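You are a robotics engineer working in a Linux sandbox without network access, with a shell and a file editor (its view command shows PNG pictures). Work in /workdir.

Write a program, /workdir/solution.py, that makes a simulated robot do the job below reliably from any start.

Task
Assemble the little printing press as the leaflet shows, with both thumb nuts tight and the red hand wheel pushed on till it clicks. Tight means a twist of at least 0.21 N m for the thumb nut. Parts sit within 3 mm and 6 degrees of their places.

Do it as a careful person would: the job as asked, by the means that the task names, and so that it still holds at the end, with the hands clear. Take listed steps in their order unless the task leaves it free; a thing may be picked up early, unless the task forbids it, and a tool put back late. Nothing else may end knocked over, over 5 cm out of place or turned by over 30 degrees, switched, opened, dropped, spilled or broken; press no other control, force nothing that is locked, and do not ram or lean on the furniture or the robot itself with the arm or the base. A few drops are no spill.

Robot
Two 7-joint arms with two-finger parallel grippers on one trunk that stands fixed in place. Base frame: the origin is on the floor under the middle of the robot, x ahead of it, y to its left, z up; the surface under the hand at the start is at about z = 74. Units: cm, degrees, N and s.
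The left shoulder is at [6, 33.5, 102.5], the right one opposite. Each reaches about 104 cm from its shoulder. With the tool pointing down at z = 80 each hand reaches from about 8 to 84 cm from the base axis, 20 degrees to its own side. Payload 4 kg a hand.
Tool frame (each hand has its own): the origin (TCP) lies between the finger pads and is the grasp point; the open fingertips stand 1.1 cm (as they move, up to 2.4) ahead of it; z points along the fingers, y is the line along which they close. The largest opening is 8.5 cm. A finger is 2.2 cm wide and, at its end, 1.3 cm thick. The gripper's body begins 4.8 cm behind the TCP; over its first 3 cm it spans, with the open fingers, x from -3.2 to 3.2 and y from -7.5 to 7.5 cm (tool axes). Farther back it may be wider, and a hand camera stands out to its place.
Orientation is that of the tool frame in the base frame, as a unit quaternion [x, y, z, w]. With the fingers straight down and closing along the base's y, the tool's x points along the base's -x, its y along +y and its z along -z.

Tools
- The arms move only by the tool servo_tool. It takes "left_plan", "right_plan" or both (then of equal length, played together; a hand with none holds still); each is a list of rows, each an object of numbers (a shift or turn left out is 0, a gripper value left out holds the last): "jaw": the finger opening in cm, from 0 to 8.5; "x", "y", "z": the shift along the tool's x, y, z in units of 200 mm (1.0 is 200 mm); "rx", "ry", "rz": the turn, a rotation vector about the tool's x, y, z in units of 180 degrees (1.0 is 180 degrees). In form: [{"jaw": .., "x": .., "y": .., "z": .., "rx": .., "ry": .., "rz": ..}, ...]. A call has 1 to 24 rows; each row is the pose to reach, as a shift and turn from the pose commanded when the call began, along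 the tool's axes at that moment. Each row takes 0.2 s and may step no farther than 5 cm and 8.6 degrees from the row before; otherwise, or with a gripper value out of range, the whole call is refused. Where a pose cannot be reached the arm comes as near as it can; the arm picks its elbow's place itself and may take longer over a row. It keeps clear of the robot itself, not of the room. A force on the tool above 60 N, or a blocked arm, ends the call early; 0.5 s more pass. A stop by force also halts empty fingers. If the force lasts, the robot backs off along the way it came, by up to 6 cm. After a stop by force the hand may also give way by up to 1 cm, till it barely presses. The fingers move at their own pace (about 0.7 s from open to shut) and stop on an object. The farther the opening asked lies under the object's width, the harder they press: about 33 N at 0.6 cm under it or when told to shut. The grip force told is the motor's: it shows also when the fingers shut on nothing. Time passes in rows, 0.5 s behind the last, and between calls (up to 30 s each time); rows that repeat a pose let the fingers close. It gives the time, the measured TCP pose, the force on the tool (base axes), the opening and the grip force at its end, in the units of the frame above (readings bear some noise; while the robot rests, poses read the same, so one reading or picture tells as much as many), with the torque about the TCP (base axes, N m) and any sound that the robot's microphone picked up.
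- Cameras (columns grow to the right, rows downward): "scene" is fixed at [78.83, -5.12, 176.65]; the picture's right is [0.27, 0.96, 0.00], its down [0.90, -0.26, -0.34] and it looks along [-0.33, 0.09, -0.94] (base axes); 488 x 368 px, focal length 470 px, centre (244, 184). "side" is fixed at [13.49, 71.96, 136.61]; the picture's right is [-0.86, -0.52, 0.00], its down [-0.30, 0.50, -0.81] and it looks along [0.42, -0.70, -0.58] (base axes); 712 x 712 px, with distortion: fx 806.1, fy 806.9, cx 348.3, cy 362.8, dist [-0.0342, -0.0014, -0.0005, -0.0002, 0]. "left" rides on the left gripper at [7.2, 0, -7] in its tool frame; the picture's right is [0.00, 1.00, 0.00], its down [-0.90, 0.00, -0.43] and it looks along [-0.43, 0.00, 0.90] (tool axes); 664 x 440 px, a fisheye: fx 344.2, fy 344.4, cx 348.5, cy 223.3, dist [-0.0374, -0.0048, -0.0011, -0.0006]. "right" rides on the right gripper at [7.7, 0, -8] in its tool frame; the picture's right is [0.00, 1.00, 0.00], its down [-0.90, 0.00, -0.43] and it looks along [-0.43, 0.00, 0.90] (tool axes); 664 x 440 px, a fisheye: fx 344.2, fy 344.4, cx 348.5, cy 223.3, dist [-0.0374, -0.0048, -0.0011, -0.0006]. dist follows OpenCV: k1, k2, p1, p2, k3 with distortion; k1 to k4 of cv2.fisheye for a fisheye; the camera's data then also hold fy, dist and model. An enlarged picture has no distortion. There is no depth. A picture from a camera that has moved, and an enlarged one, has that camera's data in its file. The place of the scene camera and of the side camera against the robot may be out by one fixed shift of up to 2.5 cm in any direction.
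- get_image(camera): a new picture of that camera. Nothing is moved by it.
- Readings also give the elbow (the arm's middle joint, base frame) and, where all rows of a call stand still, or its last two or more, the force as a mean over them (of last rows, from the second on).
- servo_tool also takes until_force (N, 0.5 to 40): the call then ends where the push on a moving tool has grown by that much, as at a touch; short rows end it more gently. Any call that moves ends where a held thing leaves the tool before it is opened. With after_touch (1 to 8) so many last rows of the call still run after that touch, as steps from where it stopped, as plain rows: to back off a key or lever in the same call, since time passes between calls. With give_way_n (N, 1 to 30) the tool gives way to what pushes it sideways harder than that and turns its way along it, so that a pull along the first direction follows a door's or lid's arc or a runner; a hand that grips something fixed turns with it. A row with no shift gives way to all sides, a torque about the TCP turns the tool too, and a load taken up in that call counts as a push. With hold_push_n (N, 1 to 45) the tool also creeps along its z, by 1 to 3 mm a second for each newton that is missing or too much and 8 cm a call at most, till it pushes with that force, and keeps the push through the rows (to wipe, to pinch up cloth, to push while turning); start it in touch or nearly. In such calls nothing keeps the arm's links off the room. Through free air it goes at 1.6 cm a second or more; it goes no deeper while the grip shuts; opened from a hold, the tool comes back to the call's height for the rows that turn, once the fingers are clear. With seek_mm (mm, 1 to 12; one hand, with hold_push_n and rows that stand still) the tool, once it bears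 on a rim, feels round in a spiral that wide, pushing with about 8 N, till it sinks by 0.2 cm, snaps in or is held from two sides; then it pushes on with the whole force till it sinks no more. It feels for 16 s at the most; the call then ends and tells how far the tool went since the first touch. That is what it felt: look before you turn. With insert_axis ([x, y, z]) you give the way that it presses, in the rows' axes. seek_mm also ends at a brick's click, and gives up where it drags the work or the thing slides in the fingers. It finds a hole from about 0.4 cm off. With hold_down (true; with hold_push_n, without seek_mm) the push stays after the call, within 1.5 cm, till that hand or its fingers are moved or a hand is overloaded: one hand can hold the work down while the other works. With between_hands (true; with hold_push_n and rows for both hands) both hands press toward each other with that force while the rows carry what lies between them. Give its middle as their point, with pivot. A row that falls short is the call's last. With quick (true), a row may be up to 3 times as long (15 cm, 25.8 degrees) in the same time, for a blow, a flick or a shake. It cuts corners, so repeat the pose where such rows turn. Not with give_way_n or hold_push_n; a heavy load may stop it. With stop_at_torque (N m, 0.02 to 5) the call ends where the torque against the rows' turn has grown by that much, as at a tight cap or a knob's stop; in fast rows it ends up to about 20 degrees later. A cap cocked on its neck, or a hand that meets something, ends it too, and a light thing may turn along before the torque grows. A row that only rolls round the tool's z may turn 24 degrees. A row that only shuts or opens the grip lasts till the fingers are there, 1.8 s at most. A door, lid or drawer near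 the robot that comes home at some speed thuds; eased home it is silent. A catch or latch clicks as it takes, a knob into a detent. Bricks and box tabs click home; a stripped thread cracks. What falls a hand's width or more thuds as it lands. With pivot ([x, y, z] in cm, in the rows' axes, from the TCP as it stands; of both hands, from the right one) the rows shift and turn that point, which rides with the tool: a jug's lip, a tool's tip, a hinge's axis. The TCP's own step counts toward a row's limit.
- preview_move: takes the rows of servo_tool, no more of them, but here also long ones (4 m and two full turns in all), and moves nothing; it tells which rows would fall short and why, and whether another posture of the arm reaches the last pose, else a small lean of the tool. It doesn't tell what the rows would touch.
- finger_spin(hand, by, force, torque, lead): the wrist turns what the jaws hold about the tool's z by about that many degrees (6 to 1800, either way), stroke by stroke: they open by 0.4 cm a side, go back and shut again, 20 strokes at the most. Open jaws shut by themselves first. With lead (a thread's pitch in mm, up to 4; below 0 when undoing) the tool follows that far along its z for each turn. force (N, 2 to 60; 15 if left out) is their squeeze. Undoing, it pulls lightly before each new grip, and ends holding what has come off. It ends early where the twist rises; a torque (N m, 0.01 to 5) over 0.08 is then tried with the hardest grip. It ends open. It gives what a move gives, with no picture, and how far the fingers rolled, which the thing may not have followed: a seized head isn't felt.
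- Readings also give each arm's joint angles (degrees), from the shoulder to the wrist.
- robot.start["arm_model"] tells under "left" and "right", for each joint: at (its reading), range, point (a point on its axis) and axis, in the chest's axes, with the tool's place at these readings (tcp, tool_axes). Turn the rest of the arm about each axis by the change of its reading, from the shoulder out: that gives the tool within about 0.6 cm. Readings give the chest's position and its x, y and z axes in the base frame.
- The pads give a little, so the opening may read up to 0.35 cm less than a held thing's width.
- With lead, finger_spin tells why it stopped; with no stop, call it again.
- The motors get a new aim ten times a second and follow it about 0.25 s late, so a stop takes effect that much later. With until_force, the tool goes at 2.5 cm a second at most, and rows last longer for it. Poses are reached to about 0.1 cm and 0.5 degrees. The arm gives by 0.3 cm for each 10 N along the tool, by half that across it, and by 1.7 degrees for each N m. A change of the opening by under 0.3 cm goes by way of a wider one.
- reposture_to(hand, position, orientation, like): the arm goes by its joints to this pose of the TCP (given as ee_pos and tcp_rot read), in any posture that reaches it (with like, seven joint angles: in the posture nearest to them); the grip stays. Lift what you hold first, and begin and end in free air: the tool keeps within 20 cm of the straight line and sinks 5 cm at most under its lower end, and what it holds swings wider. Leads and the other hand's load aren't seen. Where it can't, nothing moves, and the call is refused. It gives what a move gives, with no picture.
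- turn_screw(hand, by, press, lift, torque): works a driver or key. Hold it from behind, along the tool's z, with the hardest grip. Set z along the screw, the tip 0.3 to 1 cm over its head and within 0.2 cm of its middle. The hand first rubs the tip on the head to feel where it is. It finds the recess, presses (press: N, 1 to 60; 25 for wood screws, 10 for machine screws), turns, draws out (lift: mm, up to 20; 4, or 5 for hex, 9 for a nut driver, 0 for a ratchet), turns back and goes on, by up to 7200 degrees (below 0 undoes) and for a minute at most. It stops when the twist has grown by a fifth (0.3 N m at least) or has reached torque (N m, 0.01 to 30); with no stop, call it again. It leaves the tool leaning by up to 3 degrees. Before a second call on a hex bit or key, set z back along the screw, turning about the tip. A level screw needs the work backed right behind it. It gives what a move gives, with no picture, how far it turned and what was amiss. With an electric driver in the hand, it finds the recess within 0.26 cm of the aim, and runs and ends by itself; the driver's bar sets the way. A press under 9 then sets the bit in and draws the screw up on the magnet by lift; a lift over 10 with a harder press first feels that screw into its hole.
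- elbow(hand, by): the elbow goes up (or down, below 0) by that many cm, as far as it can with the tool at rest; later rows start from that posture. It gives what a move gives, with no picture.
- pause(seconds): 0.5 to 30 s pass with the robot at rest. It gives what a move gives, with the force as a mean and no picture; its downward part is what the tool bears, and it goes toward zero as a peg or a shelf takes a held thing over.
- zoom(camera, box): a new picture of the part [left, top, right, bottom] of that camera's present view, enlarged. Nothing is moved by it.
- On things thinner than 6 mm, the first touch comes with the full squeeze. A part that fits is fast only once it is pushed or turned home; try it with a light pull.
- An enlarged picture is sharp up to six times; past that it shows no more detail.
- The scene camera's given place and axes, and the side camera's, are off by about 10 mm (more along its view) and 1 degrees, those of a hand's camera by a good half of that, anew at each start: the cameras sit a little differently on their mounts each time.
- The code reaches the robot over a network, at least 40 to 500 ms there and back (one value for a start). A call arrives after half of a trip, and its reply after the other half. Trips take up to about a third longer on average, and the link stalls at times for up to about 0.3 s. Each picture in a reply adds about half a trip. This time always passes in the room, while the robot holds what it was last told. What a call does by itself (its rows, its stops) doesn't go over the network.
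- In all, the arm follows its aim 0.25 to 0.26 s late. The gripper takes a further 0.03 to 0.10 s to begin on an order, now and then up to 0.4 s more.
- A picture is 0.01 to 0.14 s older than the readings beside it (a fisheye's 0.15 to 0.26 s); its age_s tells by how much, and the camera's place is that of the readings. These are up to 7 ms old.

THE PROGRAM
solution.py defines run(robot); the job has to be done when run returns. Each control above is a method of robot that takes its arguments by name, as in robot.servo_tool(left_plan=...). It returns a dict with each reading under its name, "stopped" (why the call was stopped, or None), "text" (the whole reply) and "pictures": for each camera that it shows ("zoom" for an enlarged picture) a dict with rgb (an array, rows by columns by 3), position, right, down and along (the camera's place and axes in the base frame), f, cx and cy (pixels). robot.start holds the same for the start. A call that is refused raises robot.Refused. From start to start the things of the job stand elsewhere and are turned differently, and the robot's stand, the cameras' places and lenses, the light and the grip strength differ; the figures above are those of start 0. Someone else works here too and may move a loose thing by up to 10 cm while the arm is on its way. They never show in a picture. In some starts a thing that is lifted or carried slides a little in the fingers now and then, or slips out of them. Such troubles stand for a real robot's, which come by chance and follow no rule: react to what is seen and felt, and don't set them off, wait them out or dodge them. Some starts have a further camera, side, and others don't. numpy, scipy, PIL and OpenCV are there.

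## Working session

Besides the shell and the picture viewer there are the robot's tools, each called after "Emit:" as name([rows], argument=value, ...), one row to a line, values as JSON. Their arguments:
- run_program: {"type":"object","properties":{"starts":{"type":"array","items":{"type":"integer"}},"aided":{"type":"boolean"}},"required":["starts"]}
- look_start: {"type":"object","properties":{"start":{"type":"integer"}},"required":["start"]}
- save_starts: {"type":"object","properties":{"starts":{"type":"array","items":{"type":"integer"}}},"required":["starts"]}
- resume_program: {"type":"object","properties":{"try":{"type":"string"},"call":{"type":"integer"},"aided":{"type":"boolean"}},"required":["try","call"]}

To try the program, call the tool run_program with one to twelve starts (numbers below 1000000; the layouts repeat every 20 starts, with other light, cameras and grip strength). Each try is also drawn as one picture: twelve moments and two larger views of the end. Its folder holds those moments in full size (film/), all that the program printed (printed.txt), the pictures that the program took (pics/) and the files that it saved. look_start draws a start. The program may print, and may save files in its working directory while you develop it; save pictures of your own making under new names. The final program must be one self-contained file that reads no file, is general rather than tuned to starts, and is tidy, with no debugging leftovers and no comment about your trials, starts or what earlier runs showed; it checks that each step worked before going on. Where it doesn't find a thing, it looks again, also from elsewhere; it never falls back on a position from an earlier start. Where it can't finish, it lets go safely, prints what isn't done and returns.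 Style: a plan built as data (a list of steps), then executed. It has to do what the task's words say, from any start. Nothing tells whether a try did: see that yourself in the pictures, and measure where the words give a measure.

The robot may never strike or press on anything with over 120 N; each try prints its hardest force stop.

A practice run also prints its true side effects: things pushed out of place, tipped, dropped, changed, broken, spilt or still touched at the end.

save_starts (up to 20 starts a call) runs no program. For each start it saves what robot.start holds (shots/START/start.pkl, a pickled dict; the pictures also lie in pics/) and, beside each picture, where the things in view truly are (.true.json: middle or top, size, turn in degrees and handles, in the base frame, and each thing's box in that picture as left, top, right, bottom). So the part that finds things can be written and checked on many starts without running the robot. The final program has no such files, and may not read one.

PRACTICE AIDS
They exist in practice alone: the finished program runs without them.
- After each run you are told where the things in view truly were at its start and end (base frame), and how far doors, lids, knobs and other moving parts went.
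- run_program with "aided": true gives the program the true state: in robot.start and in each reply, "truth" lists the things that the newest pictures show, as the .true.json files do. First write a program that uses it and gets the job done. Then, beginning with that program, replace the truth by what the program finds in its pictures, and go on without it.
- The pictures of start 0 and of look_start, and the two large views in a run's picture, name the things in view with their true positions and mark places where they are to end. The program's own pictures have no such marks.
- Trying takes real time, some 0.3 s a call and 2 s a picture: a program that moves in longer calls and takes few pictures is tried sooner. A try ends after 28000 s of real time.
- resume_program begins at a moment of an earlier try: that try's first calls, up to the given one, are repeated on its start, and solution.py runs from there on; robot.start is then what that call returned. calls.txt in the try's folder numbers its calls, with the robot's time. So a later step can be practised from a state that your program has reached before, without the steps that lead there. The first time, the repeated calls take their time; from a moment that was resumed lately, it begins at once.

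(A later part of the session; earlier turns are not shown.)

View /tmp/m.png

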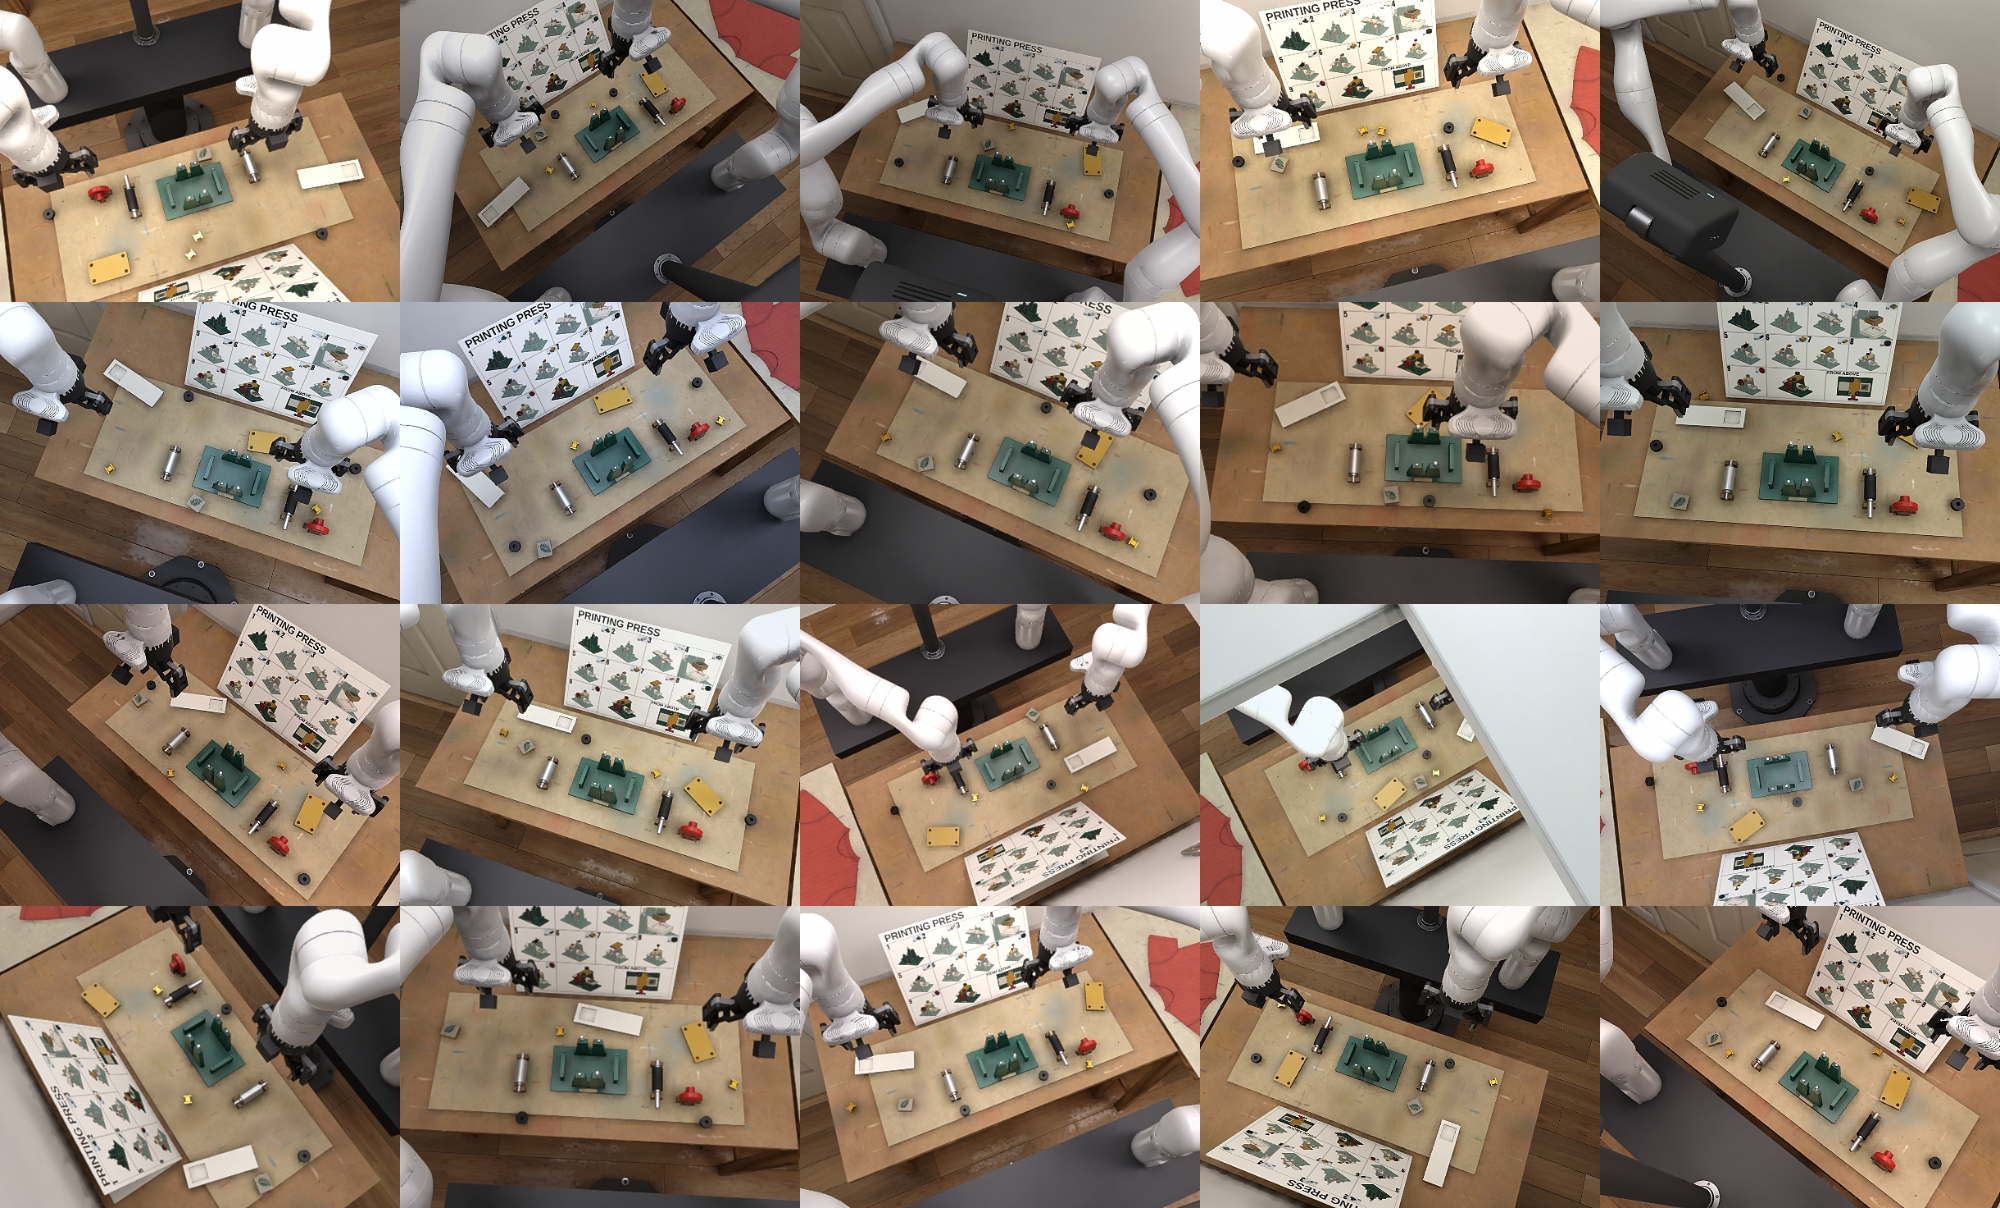

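```bash
mkdir -p /workdir/dev && cd /workdir && cat > dev/lib0.py <<'E'
import numpy as np, cv2, pickle, time
from scipy.spatial.transform import Rotation as Rot
def Rz(d): return Rot.from_euler('z',d,degrees=True)
def Ry(d): return Rot.from_euler('y',d,degrees=True)
def Rx(d): return Rot.from_euler('x',d,degrees=True)
DOWN=Rot.from_quat([0,1,0,0])
class Arm:
    def __init__(s,robot,name):
        s.r=robot; s.n=name; s.last=robot.start
        s.p=np.array(robot.start[name+'_ee_pos'],float); s.R=Rot.from_quat(robot.start[name+'_tcp_rot'])
    def rows(s,p,R,n,jaw=None):
        d=s.R.inv().apply(np.array(p)-s.p); rv=(s.R.inv()*R).as_rotvec(degrees=True)
        out=[]
        for i in range(1,n+1):
            f=i/n
            row=dict(x=d[0]*f/20,y=d[1]*f/20,z=d[2]*f/20,rx=rv[0]*f/180,ry=rv[1]*f/180,rz=rv[2]*f/180)
            if jaw is not None: row['jaw']=jaw
            out.append({k:float(v) for k,v in row.items()})
        return out
    def go(s,p=None,R=None,jaw=None,step=4.,turn=8.,hold=0,**kw):
        p=s.p if p is None else np.array(p,float); R=s.R if R is None else R
        n=max(1,int(np.ceil(max(np.linalg.norm(p-s.p)/step,np.degrees((s.R.inv()*R).magnitude())/turn))))
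        if n+hold>24:
            f=(20)/n
            s.go(s.p+(p-s.p)*f,s.R*Rot.from_rotvec((s.R.inv()*R).as_rotvec()*f),jaw,step,turn,**kw)
            return s.go(p,R,jaw,step,turn,hold,**kw)
        rows=s.rows(p,R,n,jaw); rows+=[rows[-1]]*hold
        r=s.r.servo_tool(**{s.n+'_plan':rows},**kw)
        s.last=r
        if r['stopped']:
            s.p=np.array(r[s.n+'_ee_pos']); s.R=Rot.from_quat(r[s.n+'_tcp_rot'])
        else: s.p=p; s.R=R
        return r
def save(name,pic):
    cv2.imwrite(name+'.png',pic['rgb'][:,:,::-1]); pickle.dump(pic,open(name+'.pkl','wb'))
E
cat dev/lib0.py > solution.py; cat >> solution.py <<'E'
def run(robot):
    L=Arm(robot,'left'); R=Arm(robot,'right')
    r=L.go([45,35,105])
    print(r['text']); print(r.keys(), list(r['pictures']))
    r=R.go([55,0,105],Ry(-35)*DOWN)
    print(r['text'])
    r=robot.get_image(camera='right'); print(r['text'], r.keys())
    save('leaf',r['pictures']['right'])
    for i,b in enumerate([[150,40,550,340],[150,40,350,190],[350,40,550,190],[150,190,350,340],[350,190,550,340]]):
        r=robot.zoom(camera='right',box=b); print(r['text'],{k:(v.shape if k=='rgb' else v) for k,v in r['pictures']['zoom'].items()})
        save(f'leafz{i}',r['pictures']['zoom'])
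E
```

```text
(no output)
```

Emit:
run_program(starts=[0])

```text
start 0: the program ran to its end; ended at 9 s after 8 calls; force stops 0; side effects: none; picture: runs/002_start0/film.png
truly, at the start (base frame, cm): steel roller middle [48.2, 17.0, 76.6], turned -90.0 degrees; rubber roller middle [47.0, -17.0, 76.8], turned -90.0 degrees; press bed middle [57.0, 37.6, 75.1], turned 83.0 degrees; fern printing block middle [40.9, 5.7, 75.3], turned 87.0 degrees; brass bearing middle [62.7, -2.6, 75.4], turned -170.0 degrees; brass bearing middle [66.6, -5.7, 75.4], turned 23.0 degrees; top plate middle [63.7, -26.9, 75.1], turned 0.0 degrees; thumb nut middle [71.4, 29.0, 74.9], turned -129.0 degrees; thumb nut middle [45.0, -39.8, 74.9], turned -16.0 degrees; red hand wheel middle [44.6, -24.9, 77.9], turned -90.0 degrees; hand press frame middle [50.2, 0.0, 80.8], turned -90.0 degrees; beige project board middle [54.2, 0.0, 75.4], turned -90.0 degrees; printing press leaflet middle [81.2, 0.0, 87.3], turned -90.0 degrees
truly, at the end (base frame, cm): steel roller middle [48.2, 17.0, 76.6], turned -90.0 degrees; rubber roller middle [47.0, -17.0, 76.8], turned -90.0 degrees; press bed middle [57.0, 37.6, 75.1], turned 83.0 degrees; fern printing block middle [40.9, 5.7, 75.3], turned 87.0 degrees; brass bearing middle [62.7, -2.6, 75.4], turned -170.0 degrees; brass bearing middle [66.6, -5.7, 75.4], turned 23.0 degrees; top plate middle [63.7, -26.9, 75.1], turned 0.0 degrees; thumb nut middle [71.4, 29.0, 74.9], turned -129.0 degrees; thumb nut middle [45.0, -39.8, 74.9], turned -16.0 degrees; red hand wheel middle [44.6, -24.9, 77.9], turned -90.0 degrees; hand press frame middle [50.2, 0.0, 80.8], turned -90.0 degrees; beige project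 board middle [54.2, 0.0, 75.4], turned -90.0 degrees; printing press leaflet middle [81.2, 0.0, 87.3], turned -90.0 degrees
ot', 'right_ft_force', 'right_torque', 'right_finger_gap', 'right_grip_force', 'right_joint angles', 'right_elbow', "left joints allow a turn about the tool's z of", 'chest position', 'chest axes', 'pictures']) []
t: 5.2
left_ee_pos: [44.95, 34.82, 104.89]
left_tcp_rot: [0.0, 1.0, 0.0, 0.0]
left_ft_force: [-0.8, -0.7, -0.2]
left_torque: [0.03, 0.04, 0.03]
left_finger_gap: 8.5
left_grip_force: 0.0
left_joint angles: [-29.9, 14.8, -34.9, 91.8, 8.6, 76.2, 173.8]
left_elbow: [14.77, 38.79, 143.22]
right_ee_pos: [55.12, 0.0, 105.14]
right_tcp_rot: [0.001, 0.954, 0.0, 0.301]
right_ft_force: [1.1, -0.2, 1.2]
right_torque: [0.0, 0.0, 0.0]
right_finger_gap: 8.51
right_grip_force: 0.2
right_joint angles: [12.5, 32.6, -55.4, 86.6, 63.3, 66.8, 97.1]
right_elbow: [27.93, -29.13, 138.1]
right joints allow a turn about the tool's z of: [290.0, -80.0]
chest position: [-0.0, -0.02, 102.49]
chest axes: [[1.0, 0.0, 0.0], [0.0, 1.0, 0.0], [0.0, 0.0, 1.0]]
taken dict_keys(['stopped', 'text', 'taken', 'pictures'])
1.25 times; it has an f, cx and cy of its own {'position': array([ 44.17,   0.13, 107.3 ]), 'right': array([0.0022, 1.    , 0.0012]), 'down': array([ 0.4926, -0.0021,  0.8702]), 'along': array([ 0.8702, -0.0013, -0.4926]), 'f': 428.8, 'cx': 328.4, 'cy': 395.8, 'age_s': 0.184, 'rgb': (664, 664, 3)}
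2.50 times; it has an f, cx and cy of its own {'position': array([ 44.17,   0.13, 107.3 ]), 'right': array([0.0022, 1.    , 0.0013]), 'down': array([ 0.4926, -0.0022,  0.8702]), 'along': array([ 0.8702, -0.0013, -0.4926]), 'f': 861.1, 'cx': 659.6, 'cy': 678.1, 'age_s': 0.165, 'rgb': (664, 664, 3)}
2.48 times; it has an f, cx and cy of its own {'position': array([ 44.17,   0.13, 107.3 ]), 'right': array([0.0022, 1.    , 0.0013]), 'down': array([ 0.4926, -0.0022,  0.8702]), 'along': array([ 0.8702, -0.0013, -0.4926]), 'f': 853.7, 'cx': -4.0, 'cy': 676.8, 'age_s': 0.18, 'rgb': (664, 664, 3)}
2.74 times; it has an f, cx and cy of its own {'position': array([ 44.17,   0.13, 107.3 ]), 'right': array([0.0022, 1.    , 0.0013]), 'down': array([ 0.4926, -0.0022,  0.8702]), 'along': array([ 0.8702, -0.0013, -0.4926]), 'f': 943.6, 'cx': 659.6, 'cy': 190.4, 'age_s': 0.184, 'rgb': (664, 664, 3)}
2.72 times; it has an f, cx and cy of its own {'position': array([ 44.17,   0.13, 107.3 ]), 'right': array([0.0022, 1.    , 0.0013]), 'down': array([ 0.4926, -0.0022,  0.8702]), 'along': array([ 0.8702, -0.0013, -0.4926]), 'f': 936.5, 'cx': -4.3, 'cy': 191.0, 'age_s': 0.182, 'rgb': (664, 664, 3)}
```

```bash
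cd /workdir && ls -R runs; cat runs/002_start0/calls.txt; head -30 runs/002_start0/printed.txt; cat > /tmp/mont.py <<'E'
import sys,cv2,numpy as np
out,cols=sys.argv[1],int(sys.argv[2]); fs=sys.argv[3:]
ims=[cv2.imread(f) for f in fs]
h=max(i.shape[0] for i in ims); w=max(i.shape[1] for i in ims)
rows=(len(ims)+cols-1)//cols
M=np.zeros((rows*h,cols*w,3),np.uint8)
for k,i in enumerate(ims):
    M[k//cols*h:k//cols*h+i.shape[0],k%cols*w:k%cols*w+i.shape[1]]=i
    cv2.putText(M,fs[k].split('/')[-1][:-4],(k%cols*w+3,k//cols*h+14),0,0.5,(255,0,255),1)
cv2.imwrite(out,M)
E
cp /tmp/mont.py dev/mont.py; python3 dev/mont.py /tmp/m.png 2 runs/002_start0/leafz{1,2,3,4}.png
```

```text
runs:
002_start0

runs/002_start0:
calls.txt
film
film.png
leaf.pkl
leaf.png
leafz0.pkl
leafz0.png
leafz1.pkl
leafz1.png
leafz2.pkl
leafz2.png
leafz3.pkl
leafz3.png
leafz4.pkl
leafz4.png
pics
printed.txt
solution.py

runs/002_start0/film:
00_0s.png
01_0s.png
02_0s.png
03_5s.png
04_5s.png
05_5s.png
06_5s.png
07_5s.png
08_5s.png
09_9s.png
10_9s.png
11_9s.png

runs/002_start0/pics:
000_left.json
000_left.png
000_right.json
000_right.png
000_scene.json
000_scene.png
000_side.json
000_side.png
004_right.json
004_right.png
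005_zoom.json
005_zoom.png
006_zoom.json
006_zoom.png
007_zoom.json
007_zoom.png
008_zoom.json
008_zoom.png
009_zoom.json
009_zoom.png
1 2.1 s servo_tool
2 5.2 s servo_tool
3 5.6 s get_image
4 6.3 s zoom
5 7.0 s zoom
6 7.5 s zoom
7 8.1 s zoom
8 8.8 s zoom
t: 2.1
left_ee_pos: [44.91, 34.88, 104.9]
left_tcp_rot: [-0.001, 1.0, -0.001, 0.001]
left_ft_force: [0.5, -1.0, 0.3]
left_torque: [0.03, -0.04, -0.01]
left_finger_gap: 8.5
left_grip_force: 0.1
left_joint angles: [-30.2, 14.6, -34.9, 91.9, 8.5, 76.1, 174.0]
left_elbow: [14.58, 38.81, 143.34]
right_ee_pos: [48.33, -24.87, 105.06]
right_tcp_rot: [0.0, 1.0, 0.0, 0.0]
right_ft_force: [-0.2, -0.4, 0.1]
right_torque: [0.04, 0.0, 0.01]
right_finger_gap: 8.51
right_grip_force: 0.0
right_joint angles: [-31.8, 33.9, -73.5, 83.7, 32.4, 86.1, 139.0]
right_elbow: [25.1, -45.93, 137.66]
left joints allow a turn about the tool's z of: [0.0, -360.0]
chest position: [-0.0, -0.02, 102.49]
chest axes: [[1.0, 0.0001, 0.0], [-0.0001, 1.0, 0.0], [0.0, 0.0, 1.0]]
dict_keys(['stopped', 'text', 't', 'left_ee_pos', 'left_tcp_rot', 'left_ft_force', 'left_torque', 'left_finger_gap', 'left_grip_force', 'left_joint angles', 'left_elbow', 'right_ee_pos', 'right_tcp_rot', 'right_ft_force', 'right_torque', 'right_finger_gap', 'right_grip_force', 'right_joint angles', 'right_elbow', "left joints allow a turn about the tool's z of", 'chest position', 'chest axes', 'pictures']) []
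t: 5.2
left_ee_pos: [44.95, 34.82, 104.89]
left_tcp_rot: [0.0, 1.0, 0.0, 0.0]
left_ft_force: [-0.8, -0.7, -0.2]
left_torque: [0.03, 0.04, 0.03]
left_finger_gap: 8.5
left_grip_force: 0.0
left_joint angles: [-29.9, 14.8, -34.9, 91.8, 8.6, 76.2, 173.8]
left_elbow: [14.77, 38.79, 143.22]
```

View /tmp/m.png

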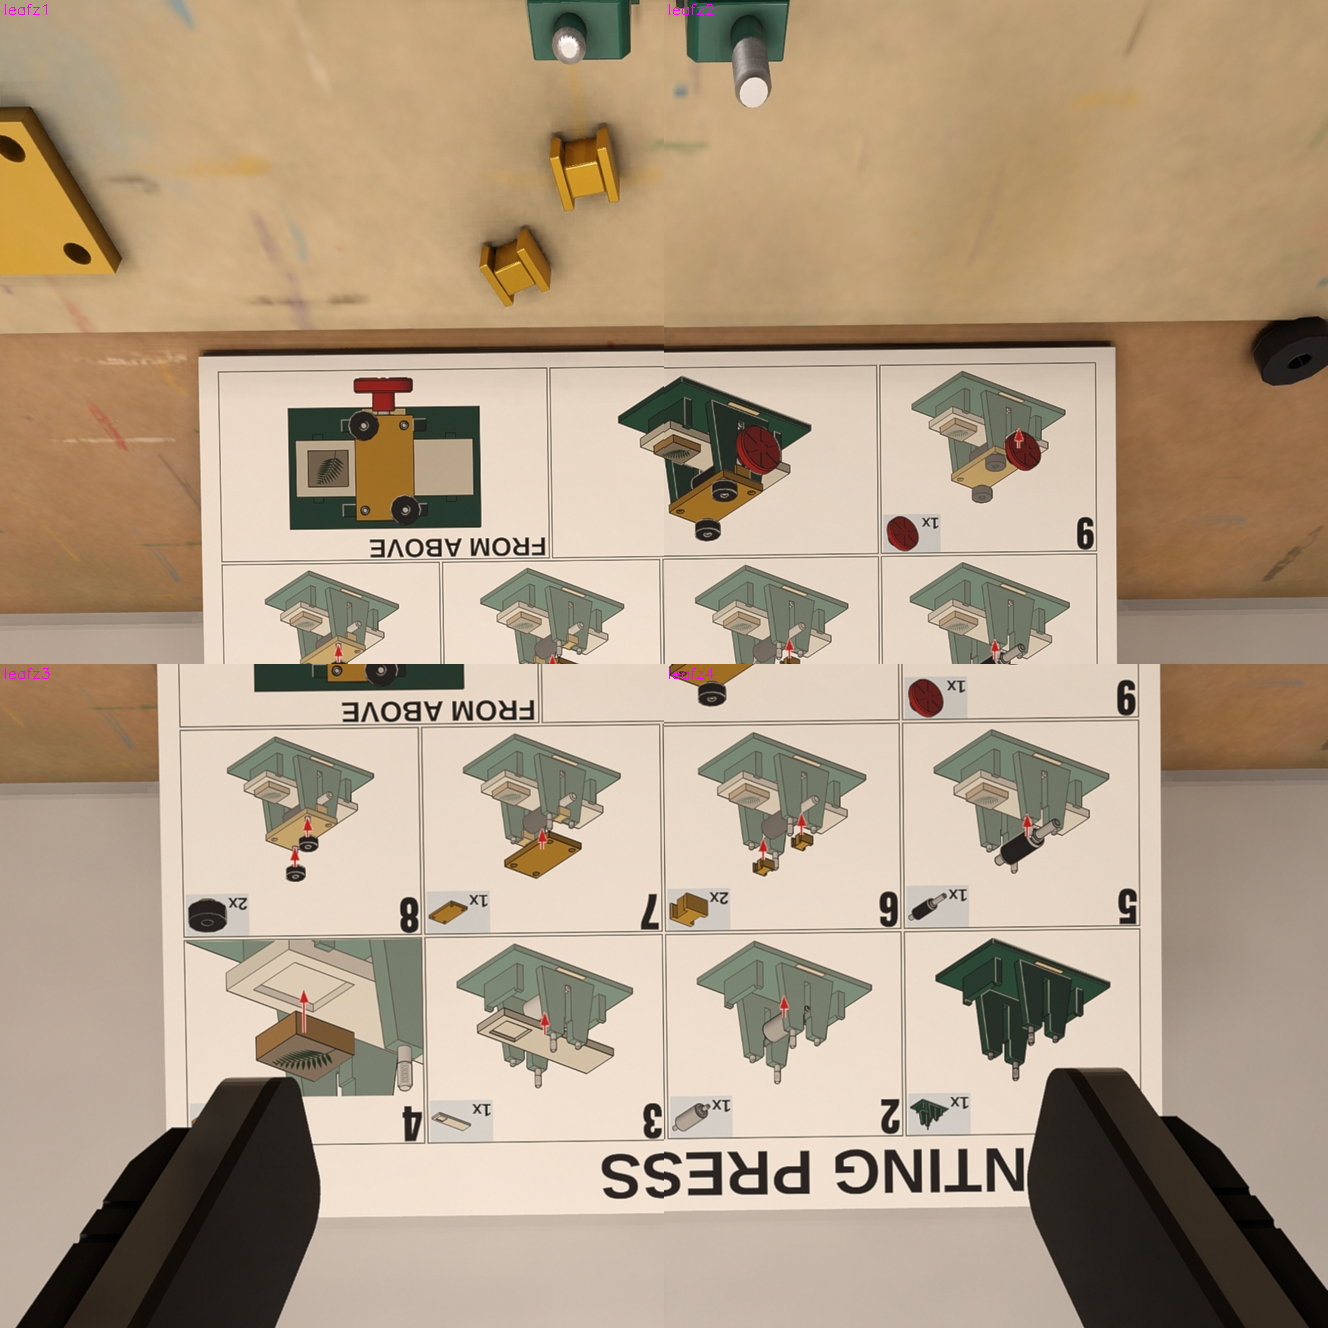

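```bash
cd /workdir && cat >> dev/lib0.py <<'E'
def project(pic,P):
    P=np.atleast_2d(P)-pic['position']
    X=P@pic['right']; Y=P@pic['down']; Z=P@pic['along']
    if pic.get('model')=='fisheye':
        r=np.hypot(X,Y); th=np.arctan2(r,Z); k=pic['dist']
        td=th*(1+k[0]*th**2+k[1]*th**4+k[2]*th**6+k[3]*th**8); s=td/np.maximum(r,1e-9)
        return np.c_[pic['cx']+pic['f']*X*s,pic['cy']+pic['fy']*Y*s]
    x=X/Z;y=Y/Z
    if pic.get('model')=='radial':
        k1,k2,p1,p2,k3=pic['dist']; r2=x*x+y*y; g=1+k1*r2+k2*r2**2+k3*r2**3
        x,y=x*g+2*p1*x*y+p2*(r2+2*x*x),y*g+p1*(r2+2*y*y)+2*p2*x*y
    return np.c_[pic['cx']+pic['f']*x,pic['cy']+pic.get('fy',pic['f'])*y]
def zoom_at(robot,pic,cam,P,half):
    u,v=project(pic,np.array(P,float))[0]
    H,W=pic['rgb'].shape[:2]
    b=[max(0,u-half),max(0,v-half),min(W,u+half),min(H,v+half)]
    return robot.zoom(camera=cam,box=[int(x) for x in b])['pictures']['zoom']
E
cat dev/lib0.py > solution.py; cat >> solution.py <<'E'
def run(robot):
    L=Arm(robot,'left'); R=Arm(robot,'right')
    r=L.go([45,35,105])
    r=R.go([55,0,105],Ry(-35)*DOWN,hold=2)
    cells={'above':(254,168),'fin':(350,170),'9':(448,168),'8':(235,250),'7':(302,250),'6':(385,250),'5':(458,250),'4':(232,322),'3':(302,322),'2':(385,322),'1':(460,322)}
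    z={1:(861.1,659.6,678.1),2:(853.7,-4,676.8),3:(943.6,659.6,190.4),4:(936.5,-4.3,191)}
    cells={'above':(1,385,455),'fin':(1,712,455),'9':(2,325,455),'8':(3,300,165),'7':(3,540,165),'6':(4,118,165),'5':(4,355,160),'4':(3,305,375),'3':(3,545,375),'2':(4,120,370),'1':(4,358,370)}
    pic=robot.get_image(camera='right')['pictures']['right']
    for k,(i,u,v) in cells.items():
        f,cx,cy=z[i]
        P=pic['position']+30*(pic['along']+pic['right']*(u-cx)/f+pic['down']*(v-cy)/f)
        q=zoom_at(robot,pic,'right',P,42 if k!='above' else 50)
        q['rgb']=q['rgb'][::-1,::-1].copy()
        save('cell_'+k,q)
E
```

```text
(no output)
```

Emit:
run_program(starts=[0])

```text
start 0: the program ran to its end; ended at 12 s after 14 calls; force stops 0; side effects: none; picture: runs/003_start0/film.png
truly, at the start (base frame, cm): steel roller middle [48.2, 17.0, 76.6], turned -90.0 degrees; rubber roller middle [47.0, -17.0, 76.8], turned -90.0 degrees; press bed middle [57.0, 37.6, 75.1], turned 83.0 degrees; fern printing block middle [40.9, 5.7, 75.3], turned 87.0 degrees; brass bearing middle [62.7, -2.6, 75.4], turned -170.0 degrees; brass bearing middle [66.6, -5.7, 75.4], turned 23.0 degrees; top plate middle [63.7, -26.9, 75.1], turned 0.0 degrees; thumb nut middle [71.4, 29.0, 74.9], turned -129.0 degrees; thumb nut middle [45.0, -39.8, 74.9], turned -16.0 degrees; red hand wheel middle [44.6, -24.9, 77.9], turned -90.0 degrees; hand press frame middle [50.2, 0.0, 80.8], turned -90.0 degrees; beige project board middle [54.2, 0.0, 75.4], turned -90.0 degrees; printing press leaflet middle [81.2, 0.0, 87.3], turned -90.0 degrees
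truly, at the end (base frame, cm): steel roller middle [48.2, 17.0, 76.6], turned -90.0 degrees; rubber roller middle [47.0, -17.0, 76.8], turned -90.0 degrees; press bed middle [57.0, 37.6, 75.1], turned 83.0 degrees; fern printing block middle [40.9, 5.7, 75.3], turned 87.0 degrees; brass bearing middle [62.7, -2.6, 75.4], turned -170.0 degrees; brass bearing middle [66.6, -5.7, 75.4], turned 23.0 degrees; top plate middle [63.7, -26.9, 75.1], turned 0.0 degrees; thumb nut middle [71.4, 29.0, 74.9], turned -129.0 degrees; thumb nut middle [45.0, -39.8, 74.9], turned -16.0 degrees; red hand wheel middle [44.6, -24.9, 77.9], turned -90.0 degrees; hand press frame middle [50.2, 0.0, 80.8], turned -90.0 degrees; beige project board middle [54.2, 0.0, 75.4], turned -90.0 degrees; printing press leaflet middle [81.2, 0.0, 87.3], turned -90.0 degrees
```

Emit:
look_start(start=8)

```text
t: 0.0
left_ee_pos: [45.47, 39.91, 105.63]
left_tcp_rot: [0.0, 1.0, 0.0, 0.0]
left_ft_force: [-0.7, -0.3, 0.3]
left_torque: [-0.03, 0.03, 0.0]
left_finger_gap: 8.5
left_grip_force: 0.1
left_joint angles: [13.1, 13.5, 29.8, 90.6, -6.8, 77.7, -162.5]
left_elbow: [15.9, 31.24, 143.4]
right_ee_pos: [37.64, -0.01, 107.75]
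right_tcp_rot: [0.0, 1.0, 0.0, 0.0]
right_ft_force: [0.5, 0.2, -0.5]
right_torque: [0.02, 0.01, -0.01]
right_finger_gap: 8.54
right_grip_force: 0.2
right_joint angles: [45.4, 20.1, -1.0, 76.0, 0.3, 83.9, 133.7]
right_elbow: [16.54, -23.26, 141.94]
chest position: [0.02, 0.01, 102.48]
chest axes: [[1.0, 0.0, 0.0], [0.0, 1.0, 0.0], [0.0, 0.0, 1.0]]
pictures: runs/004_start8/pics/000_scene.png, runs/004_start8/pics/000_right.png, runs/004_start8/pics/000_left.png, runs/004_start8/pics/000_side.png
```

```bash
cd /workdir && python3 dev/mont.py /tmp/m.png 3 runs/003_start0/cell_{1,2,3,4,5,6}.png;  python3 dev/mont.py /tmp/m2.png 3 runs/003_start0/cell_{7,8,9,fin,above}.png
```

```text
(no output)
```

View /tmp/m.png

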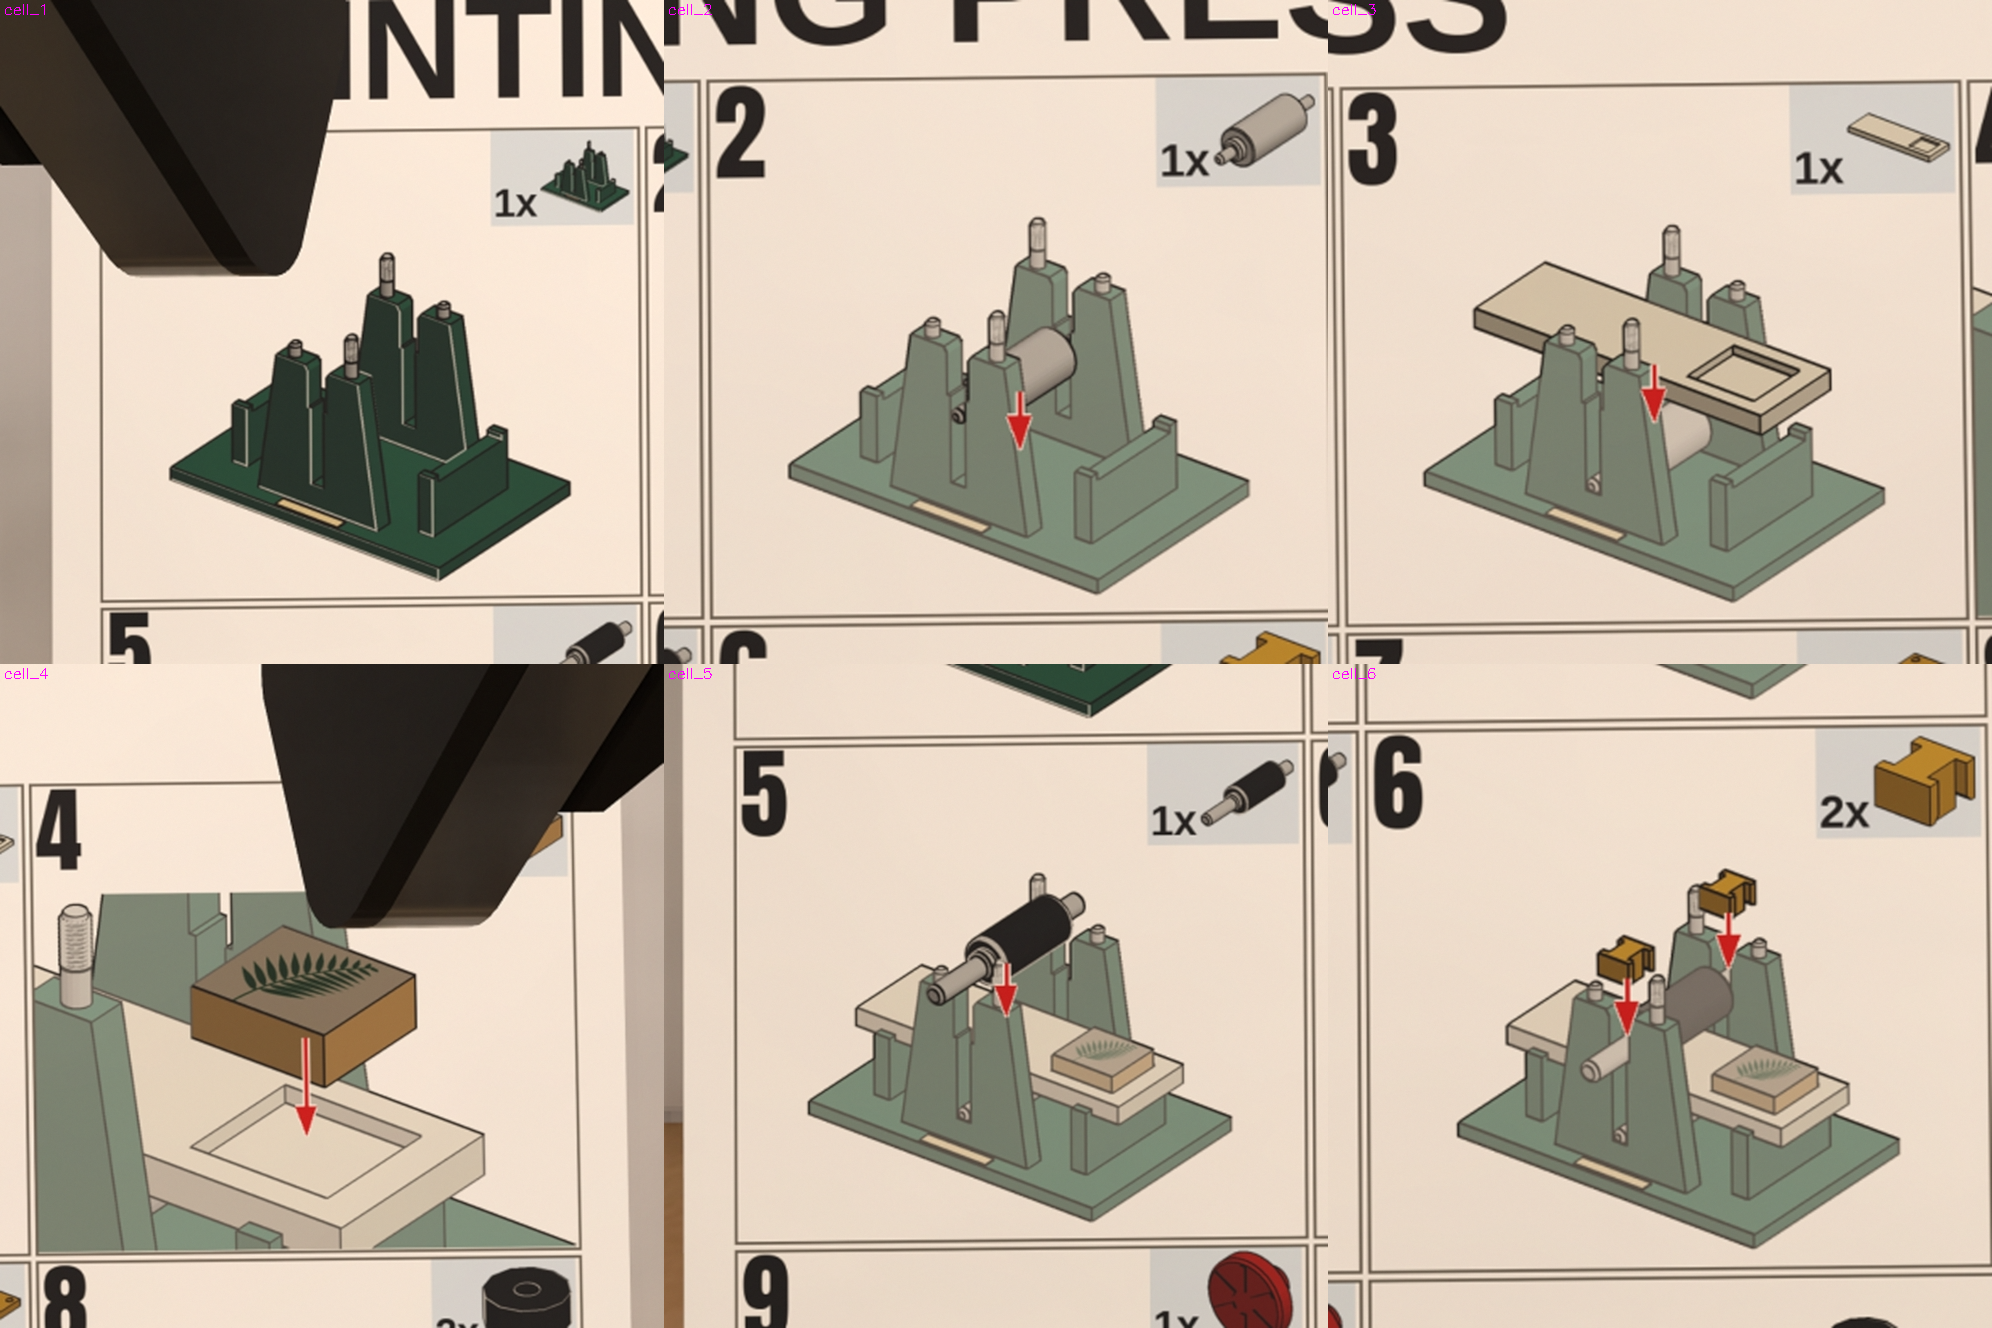

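View /tmp/m2.png

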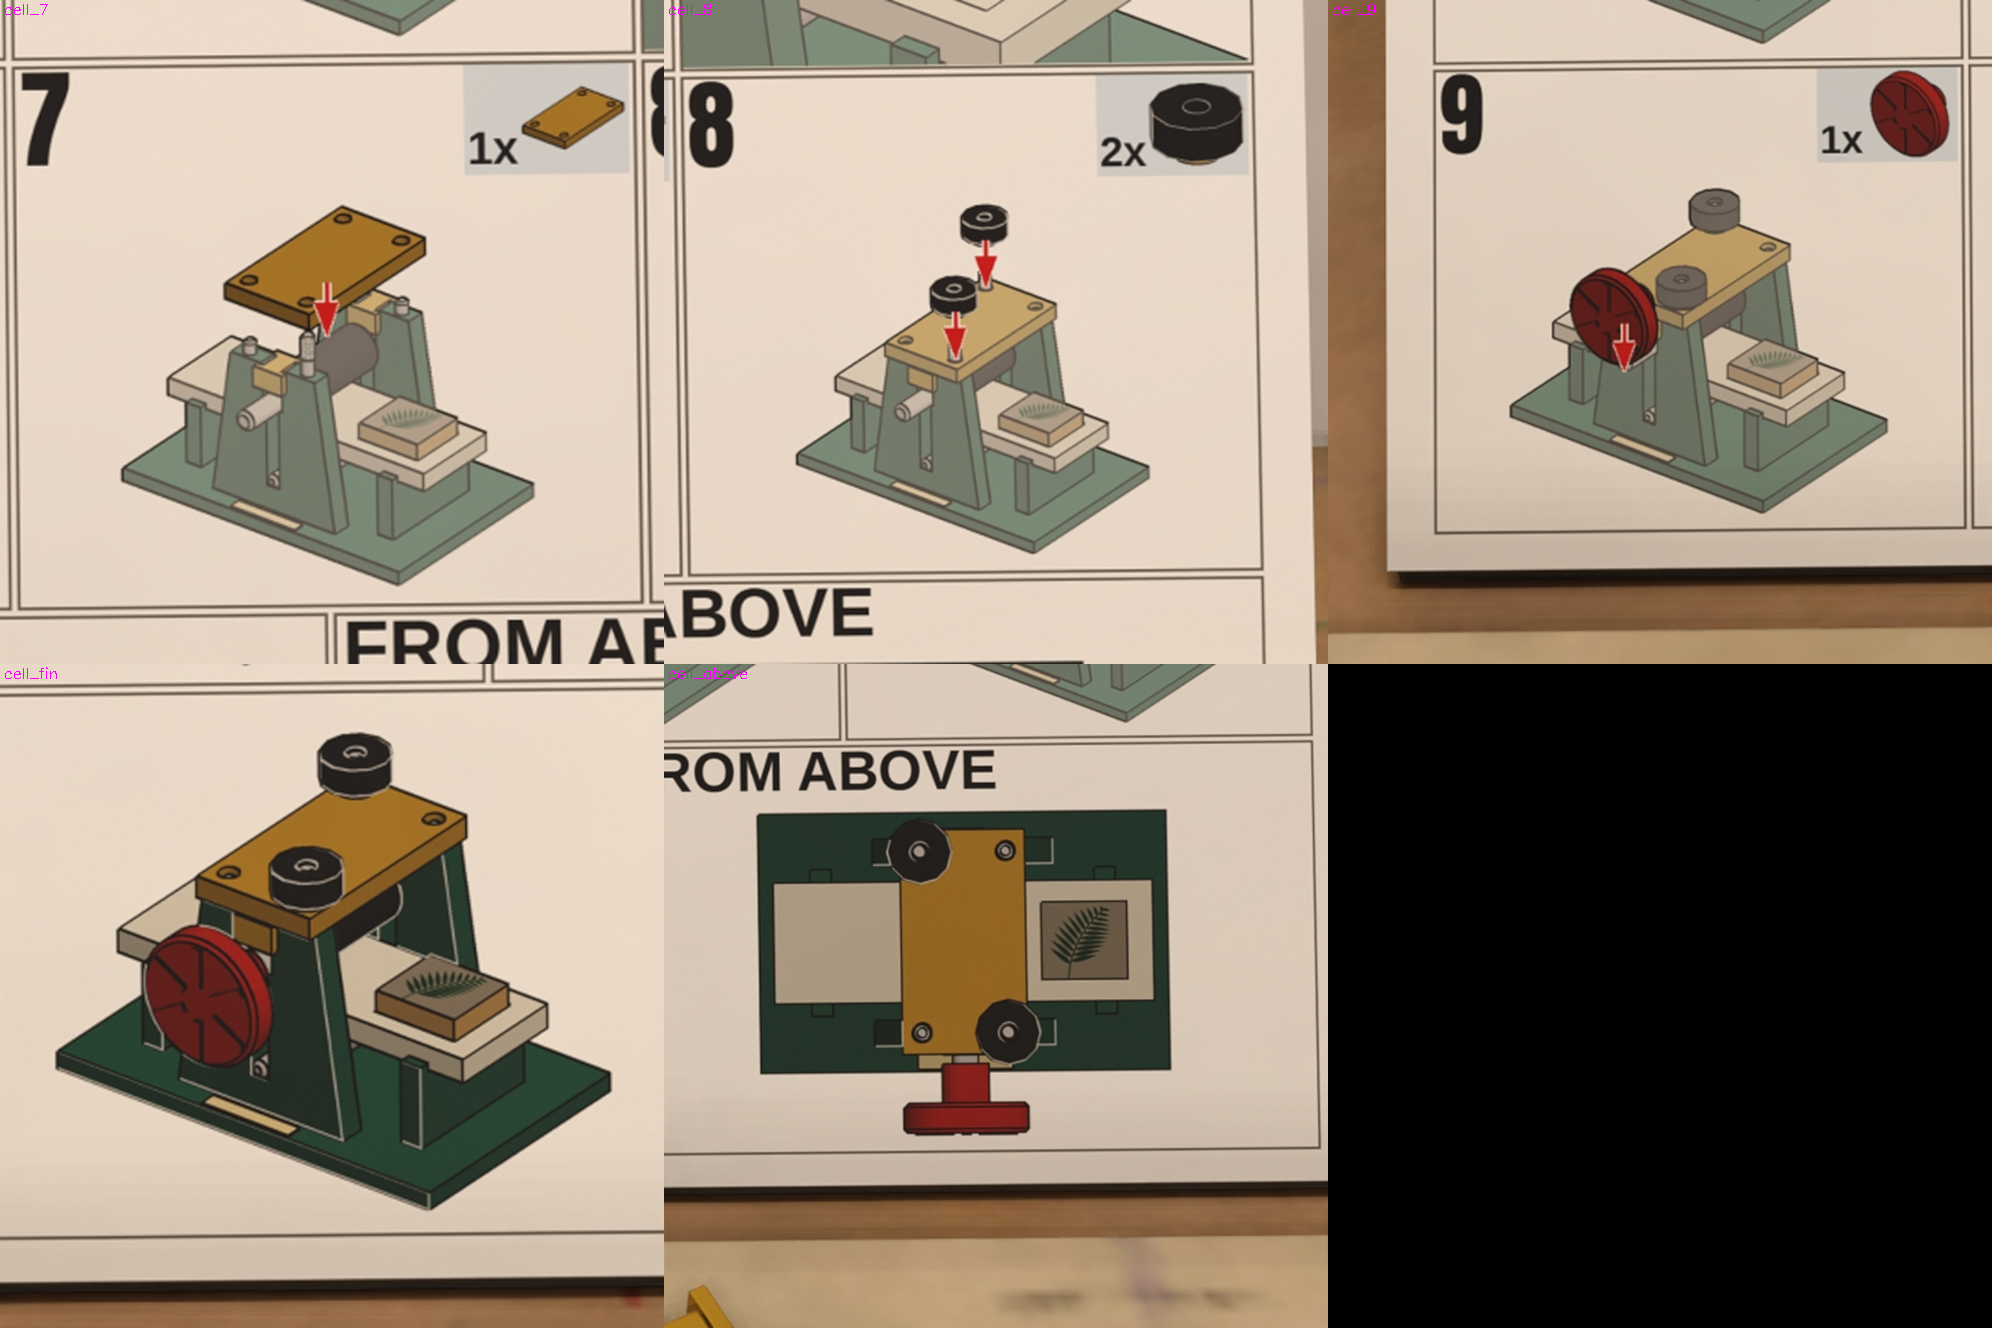

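```bash
cd /workdir && cat > /tmp/a.py <<'E'
import pickle, json, numpy as np, cv2
from scipy.spatial.transform import Rotation as Rot
ims=[]
for i in range(20):
    s=pickle.load(open(f'shots/{i}/start.pkl','rb'))
    o=f'{i:2d} '
    for h in ('left','right'):
        p=s['pictures'][h]; R=Rot.from_quat(s[h+'_tcp_rot'])
        off=R.inv().apply(p['position']-s[h+'_ee_pos'])
        o+=f"{np.round(off,2)} al{np.round(R.inv().apply(p['along']),3)} f{p['f']} c{p['cx']},{p['cy']} | "
        ims.append(p['rgb'][250:440,::1,::-1])
    print(o)
cv2.imwrite('/tmp/m.png',np.vstack([np.hstack(ims[r*3:r*3+3]) for r in range(5)]))
E
python3 /tmp/a.py
```

```text
 0 [ 7.32  0.   -6.97] al[-0.431 -0.     0.903] f344.2 c348.5,223.3 | [ 7.72  0.11 -8.03] al[-0.431  0.     0.902] f344.2 c348.5,223.3 | 
 1 [ 7.63  0.02 -7.97] al[-0.43   0.002  0.903] f344.2 c348.5,223.3 | [ 7.59 -0.1  -8.03] al[-0.43   0.002  0.903] f344.2 c348.5,223.3 | 
 2 [ 7.72 -0.09 -7.96] al[-0.43   0.001  0.903] f344.2 c348.5,223.3 | [ 7.82  0.04 -8.05] al[-0.43   0.001  0.903] f344.2 c348.5,223.3 | 
 3 [ 7.66 -0.04 -7.96] al[-0.427 -0.001  0.904] f344.2 c348.5,223.3 | [ 7.75 -0.07 -8.02] al[-0.429 -0.001  0.904] f344.2 c348.5,223.3 | 
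 4 [ 7.64 -0.03 -7.98] al[-0.431 -0.     0.903] f344.2 c348.5,223.3 | [ 7.69 -0.11 -8.06] al[-0.431  0.001  0.902] f344.2 c348.5,223.3 | 
 5 [ 7.73 -0.02 -7.99] al[-0.43  -0.001  0.903] f344.2 c348.5,223.3 | [ 7.77  0.05 -8.05] al[-0.43  -0.     0.903] f344.2 c348.5,223.3 | 
 6 [ 7.66  0.08 -7.93] al[-0.431 -0.     0.902] f344.2 c348.5,223.3 | [ 7.62  0.01 -8.04] al[-0.432 -0.     0.902] f344.2 c348.5,223.3 | 
 7 [ 7.77 -0.06 -7.96] al[-0.429  0.     0.903] f344.2 c348.5,223.3 | [ 7.81  0.05 -8.06] al[-0.429  0.     0.903] f344.2 c348.5,223.3 | 
 8 [ 7.62  0.05 -7.92] al[-0.431 -0.001  0.902] f344.2 c348.5,223.3 | [ 7.66 -0.07 -8.01] al[-0.431 -0.001  0.902] f344.2 c348.5,223.3 | 
 9 [ 7.76  0.09 -7.94] al[-0.429  0.     0.904] f344.2 c348.5,223.3 | [ 7.58  0.06 -8.07] al[-0.429  0.     0.904] f344.2 c348.5,223.3 | 
10 [ 7.71  0.12 -7.94] al[-0.429 -0.002  0.903] f344.2 c348.5,223.3 | [ 7.57  0.07 -8.07] al[-0.43  -0.001  0.903] f344.2 c348.5,223.3 | 
11 [ 7.65  0.05 -7.94] al[-0.428  0.001  0.904] f344.2 c348.5,223.3 | [ 7.59 -0.06 -8.04] al[-0.428  0.002  0.904] f344.2 c348.5,223.3 | 
12 [ 7.59  0.01 -7.97] al[-0.43  -0.002  0.903] f344.2 c348.5,223.3 | [ 7.66 -0.09 -8.06] al[-0.43  -0.001  0.903] f344.2 c348.5,223.3 | 
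13 [ 7.79  0.03 -7.93] al[-0.431  0.001  0.902] f344.2 c348.5,223.3 | [ 7.66  0.14 -8.07] al[-0.43  -0.     0.903] f344.2 c348.5,223.3 | 
14 [ 7.77  0.07 -7.94] al[-0.43   0.001  0.903] f344.2 c348.5,223.3 | [ 7.63  0.09 -8.01] al[-0.431  0.001  0.902] f344.2 c348.5,223.3 | 
15 [ 7.75  0.05 -7.95] al[-0.43  -0.002  0.903] f344.2 c348.5,223.3 | [ 7.66  0.11 -8.04] al[-0.43  -0.001  0.903] f344.2 c348.5,223.3 | 
16 [ 7.71  0.06 -7.95] al[-0.431  0.     0.902] f344.2 c348.5,223.3 | [ 7.58 -0.01 -8.04] al[-0.43   0.001  0.903] f344.2 c348.5,223.3 | 
17 [ 7.76  0.04 -7.98] al[-0.43  -0.001  0.903] f344.2 c348.5,223.3 | [ 7.73  0.11 -8.05] al[-0.43  -0.     0.903] f344.2 c348.5,223.3 | 
18 [ 7.61  0.02 -7.85] al[-0.429 -0.     0.903] f344.2 c348.5,223.3 | [ 7.63 -0.12 -8.05] al[-0.429 -0.     0.903] f344.2 c348.5,223.3 | 
19 [ 7.69 -0.07 -7.95] al[-0.432  0.002  0.902] f344.2 c348.5,223.3 | [ 7.82  0.   -8.04] al[-0.432  0.002  0.902] f344.2 c348.5,223.3 | 
```

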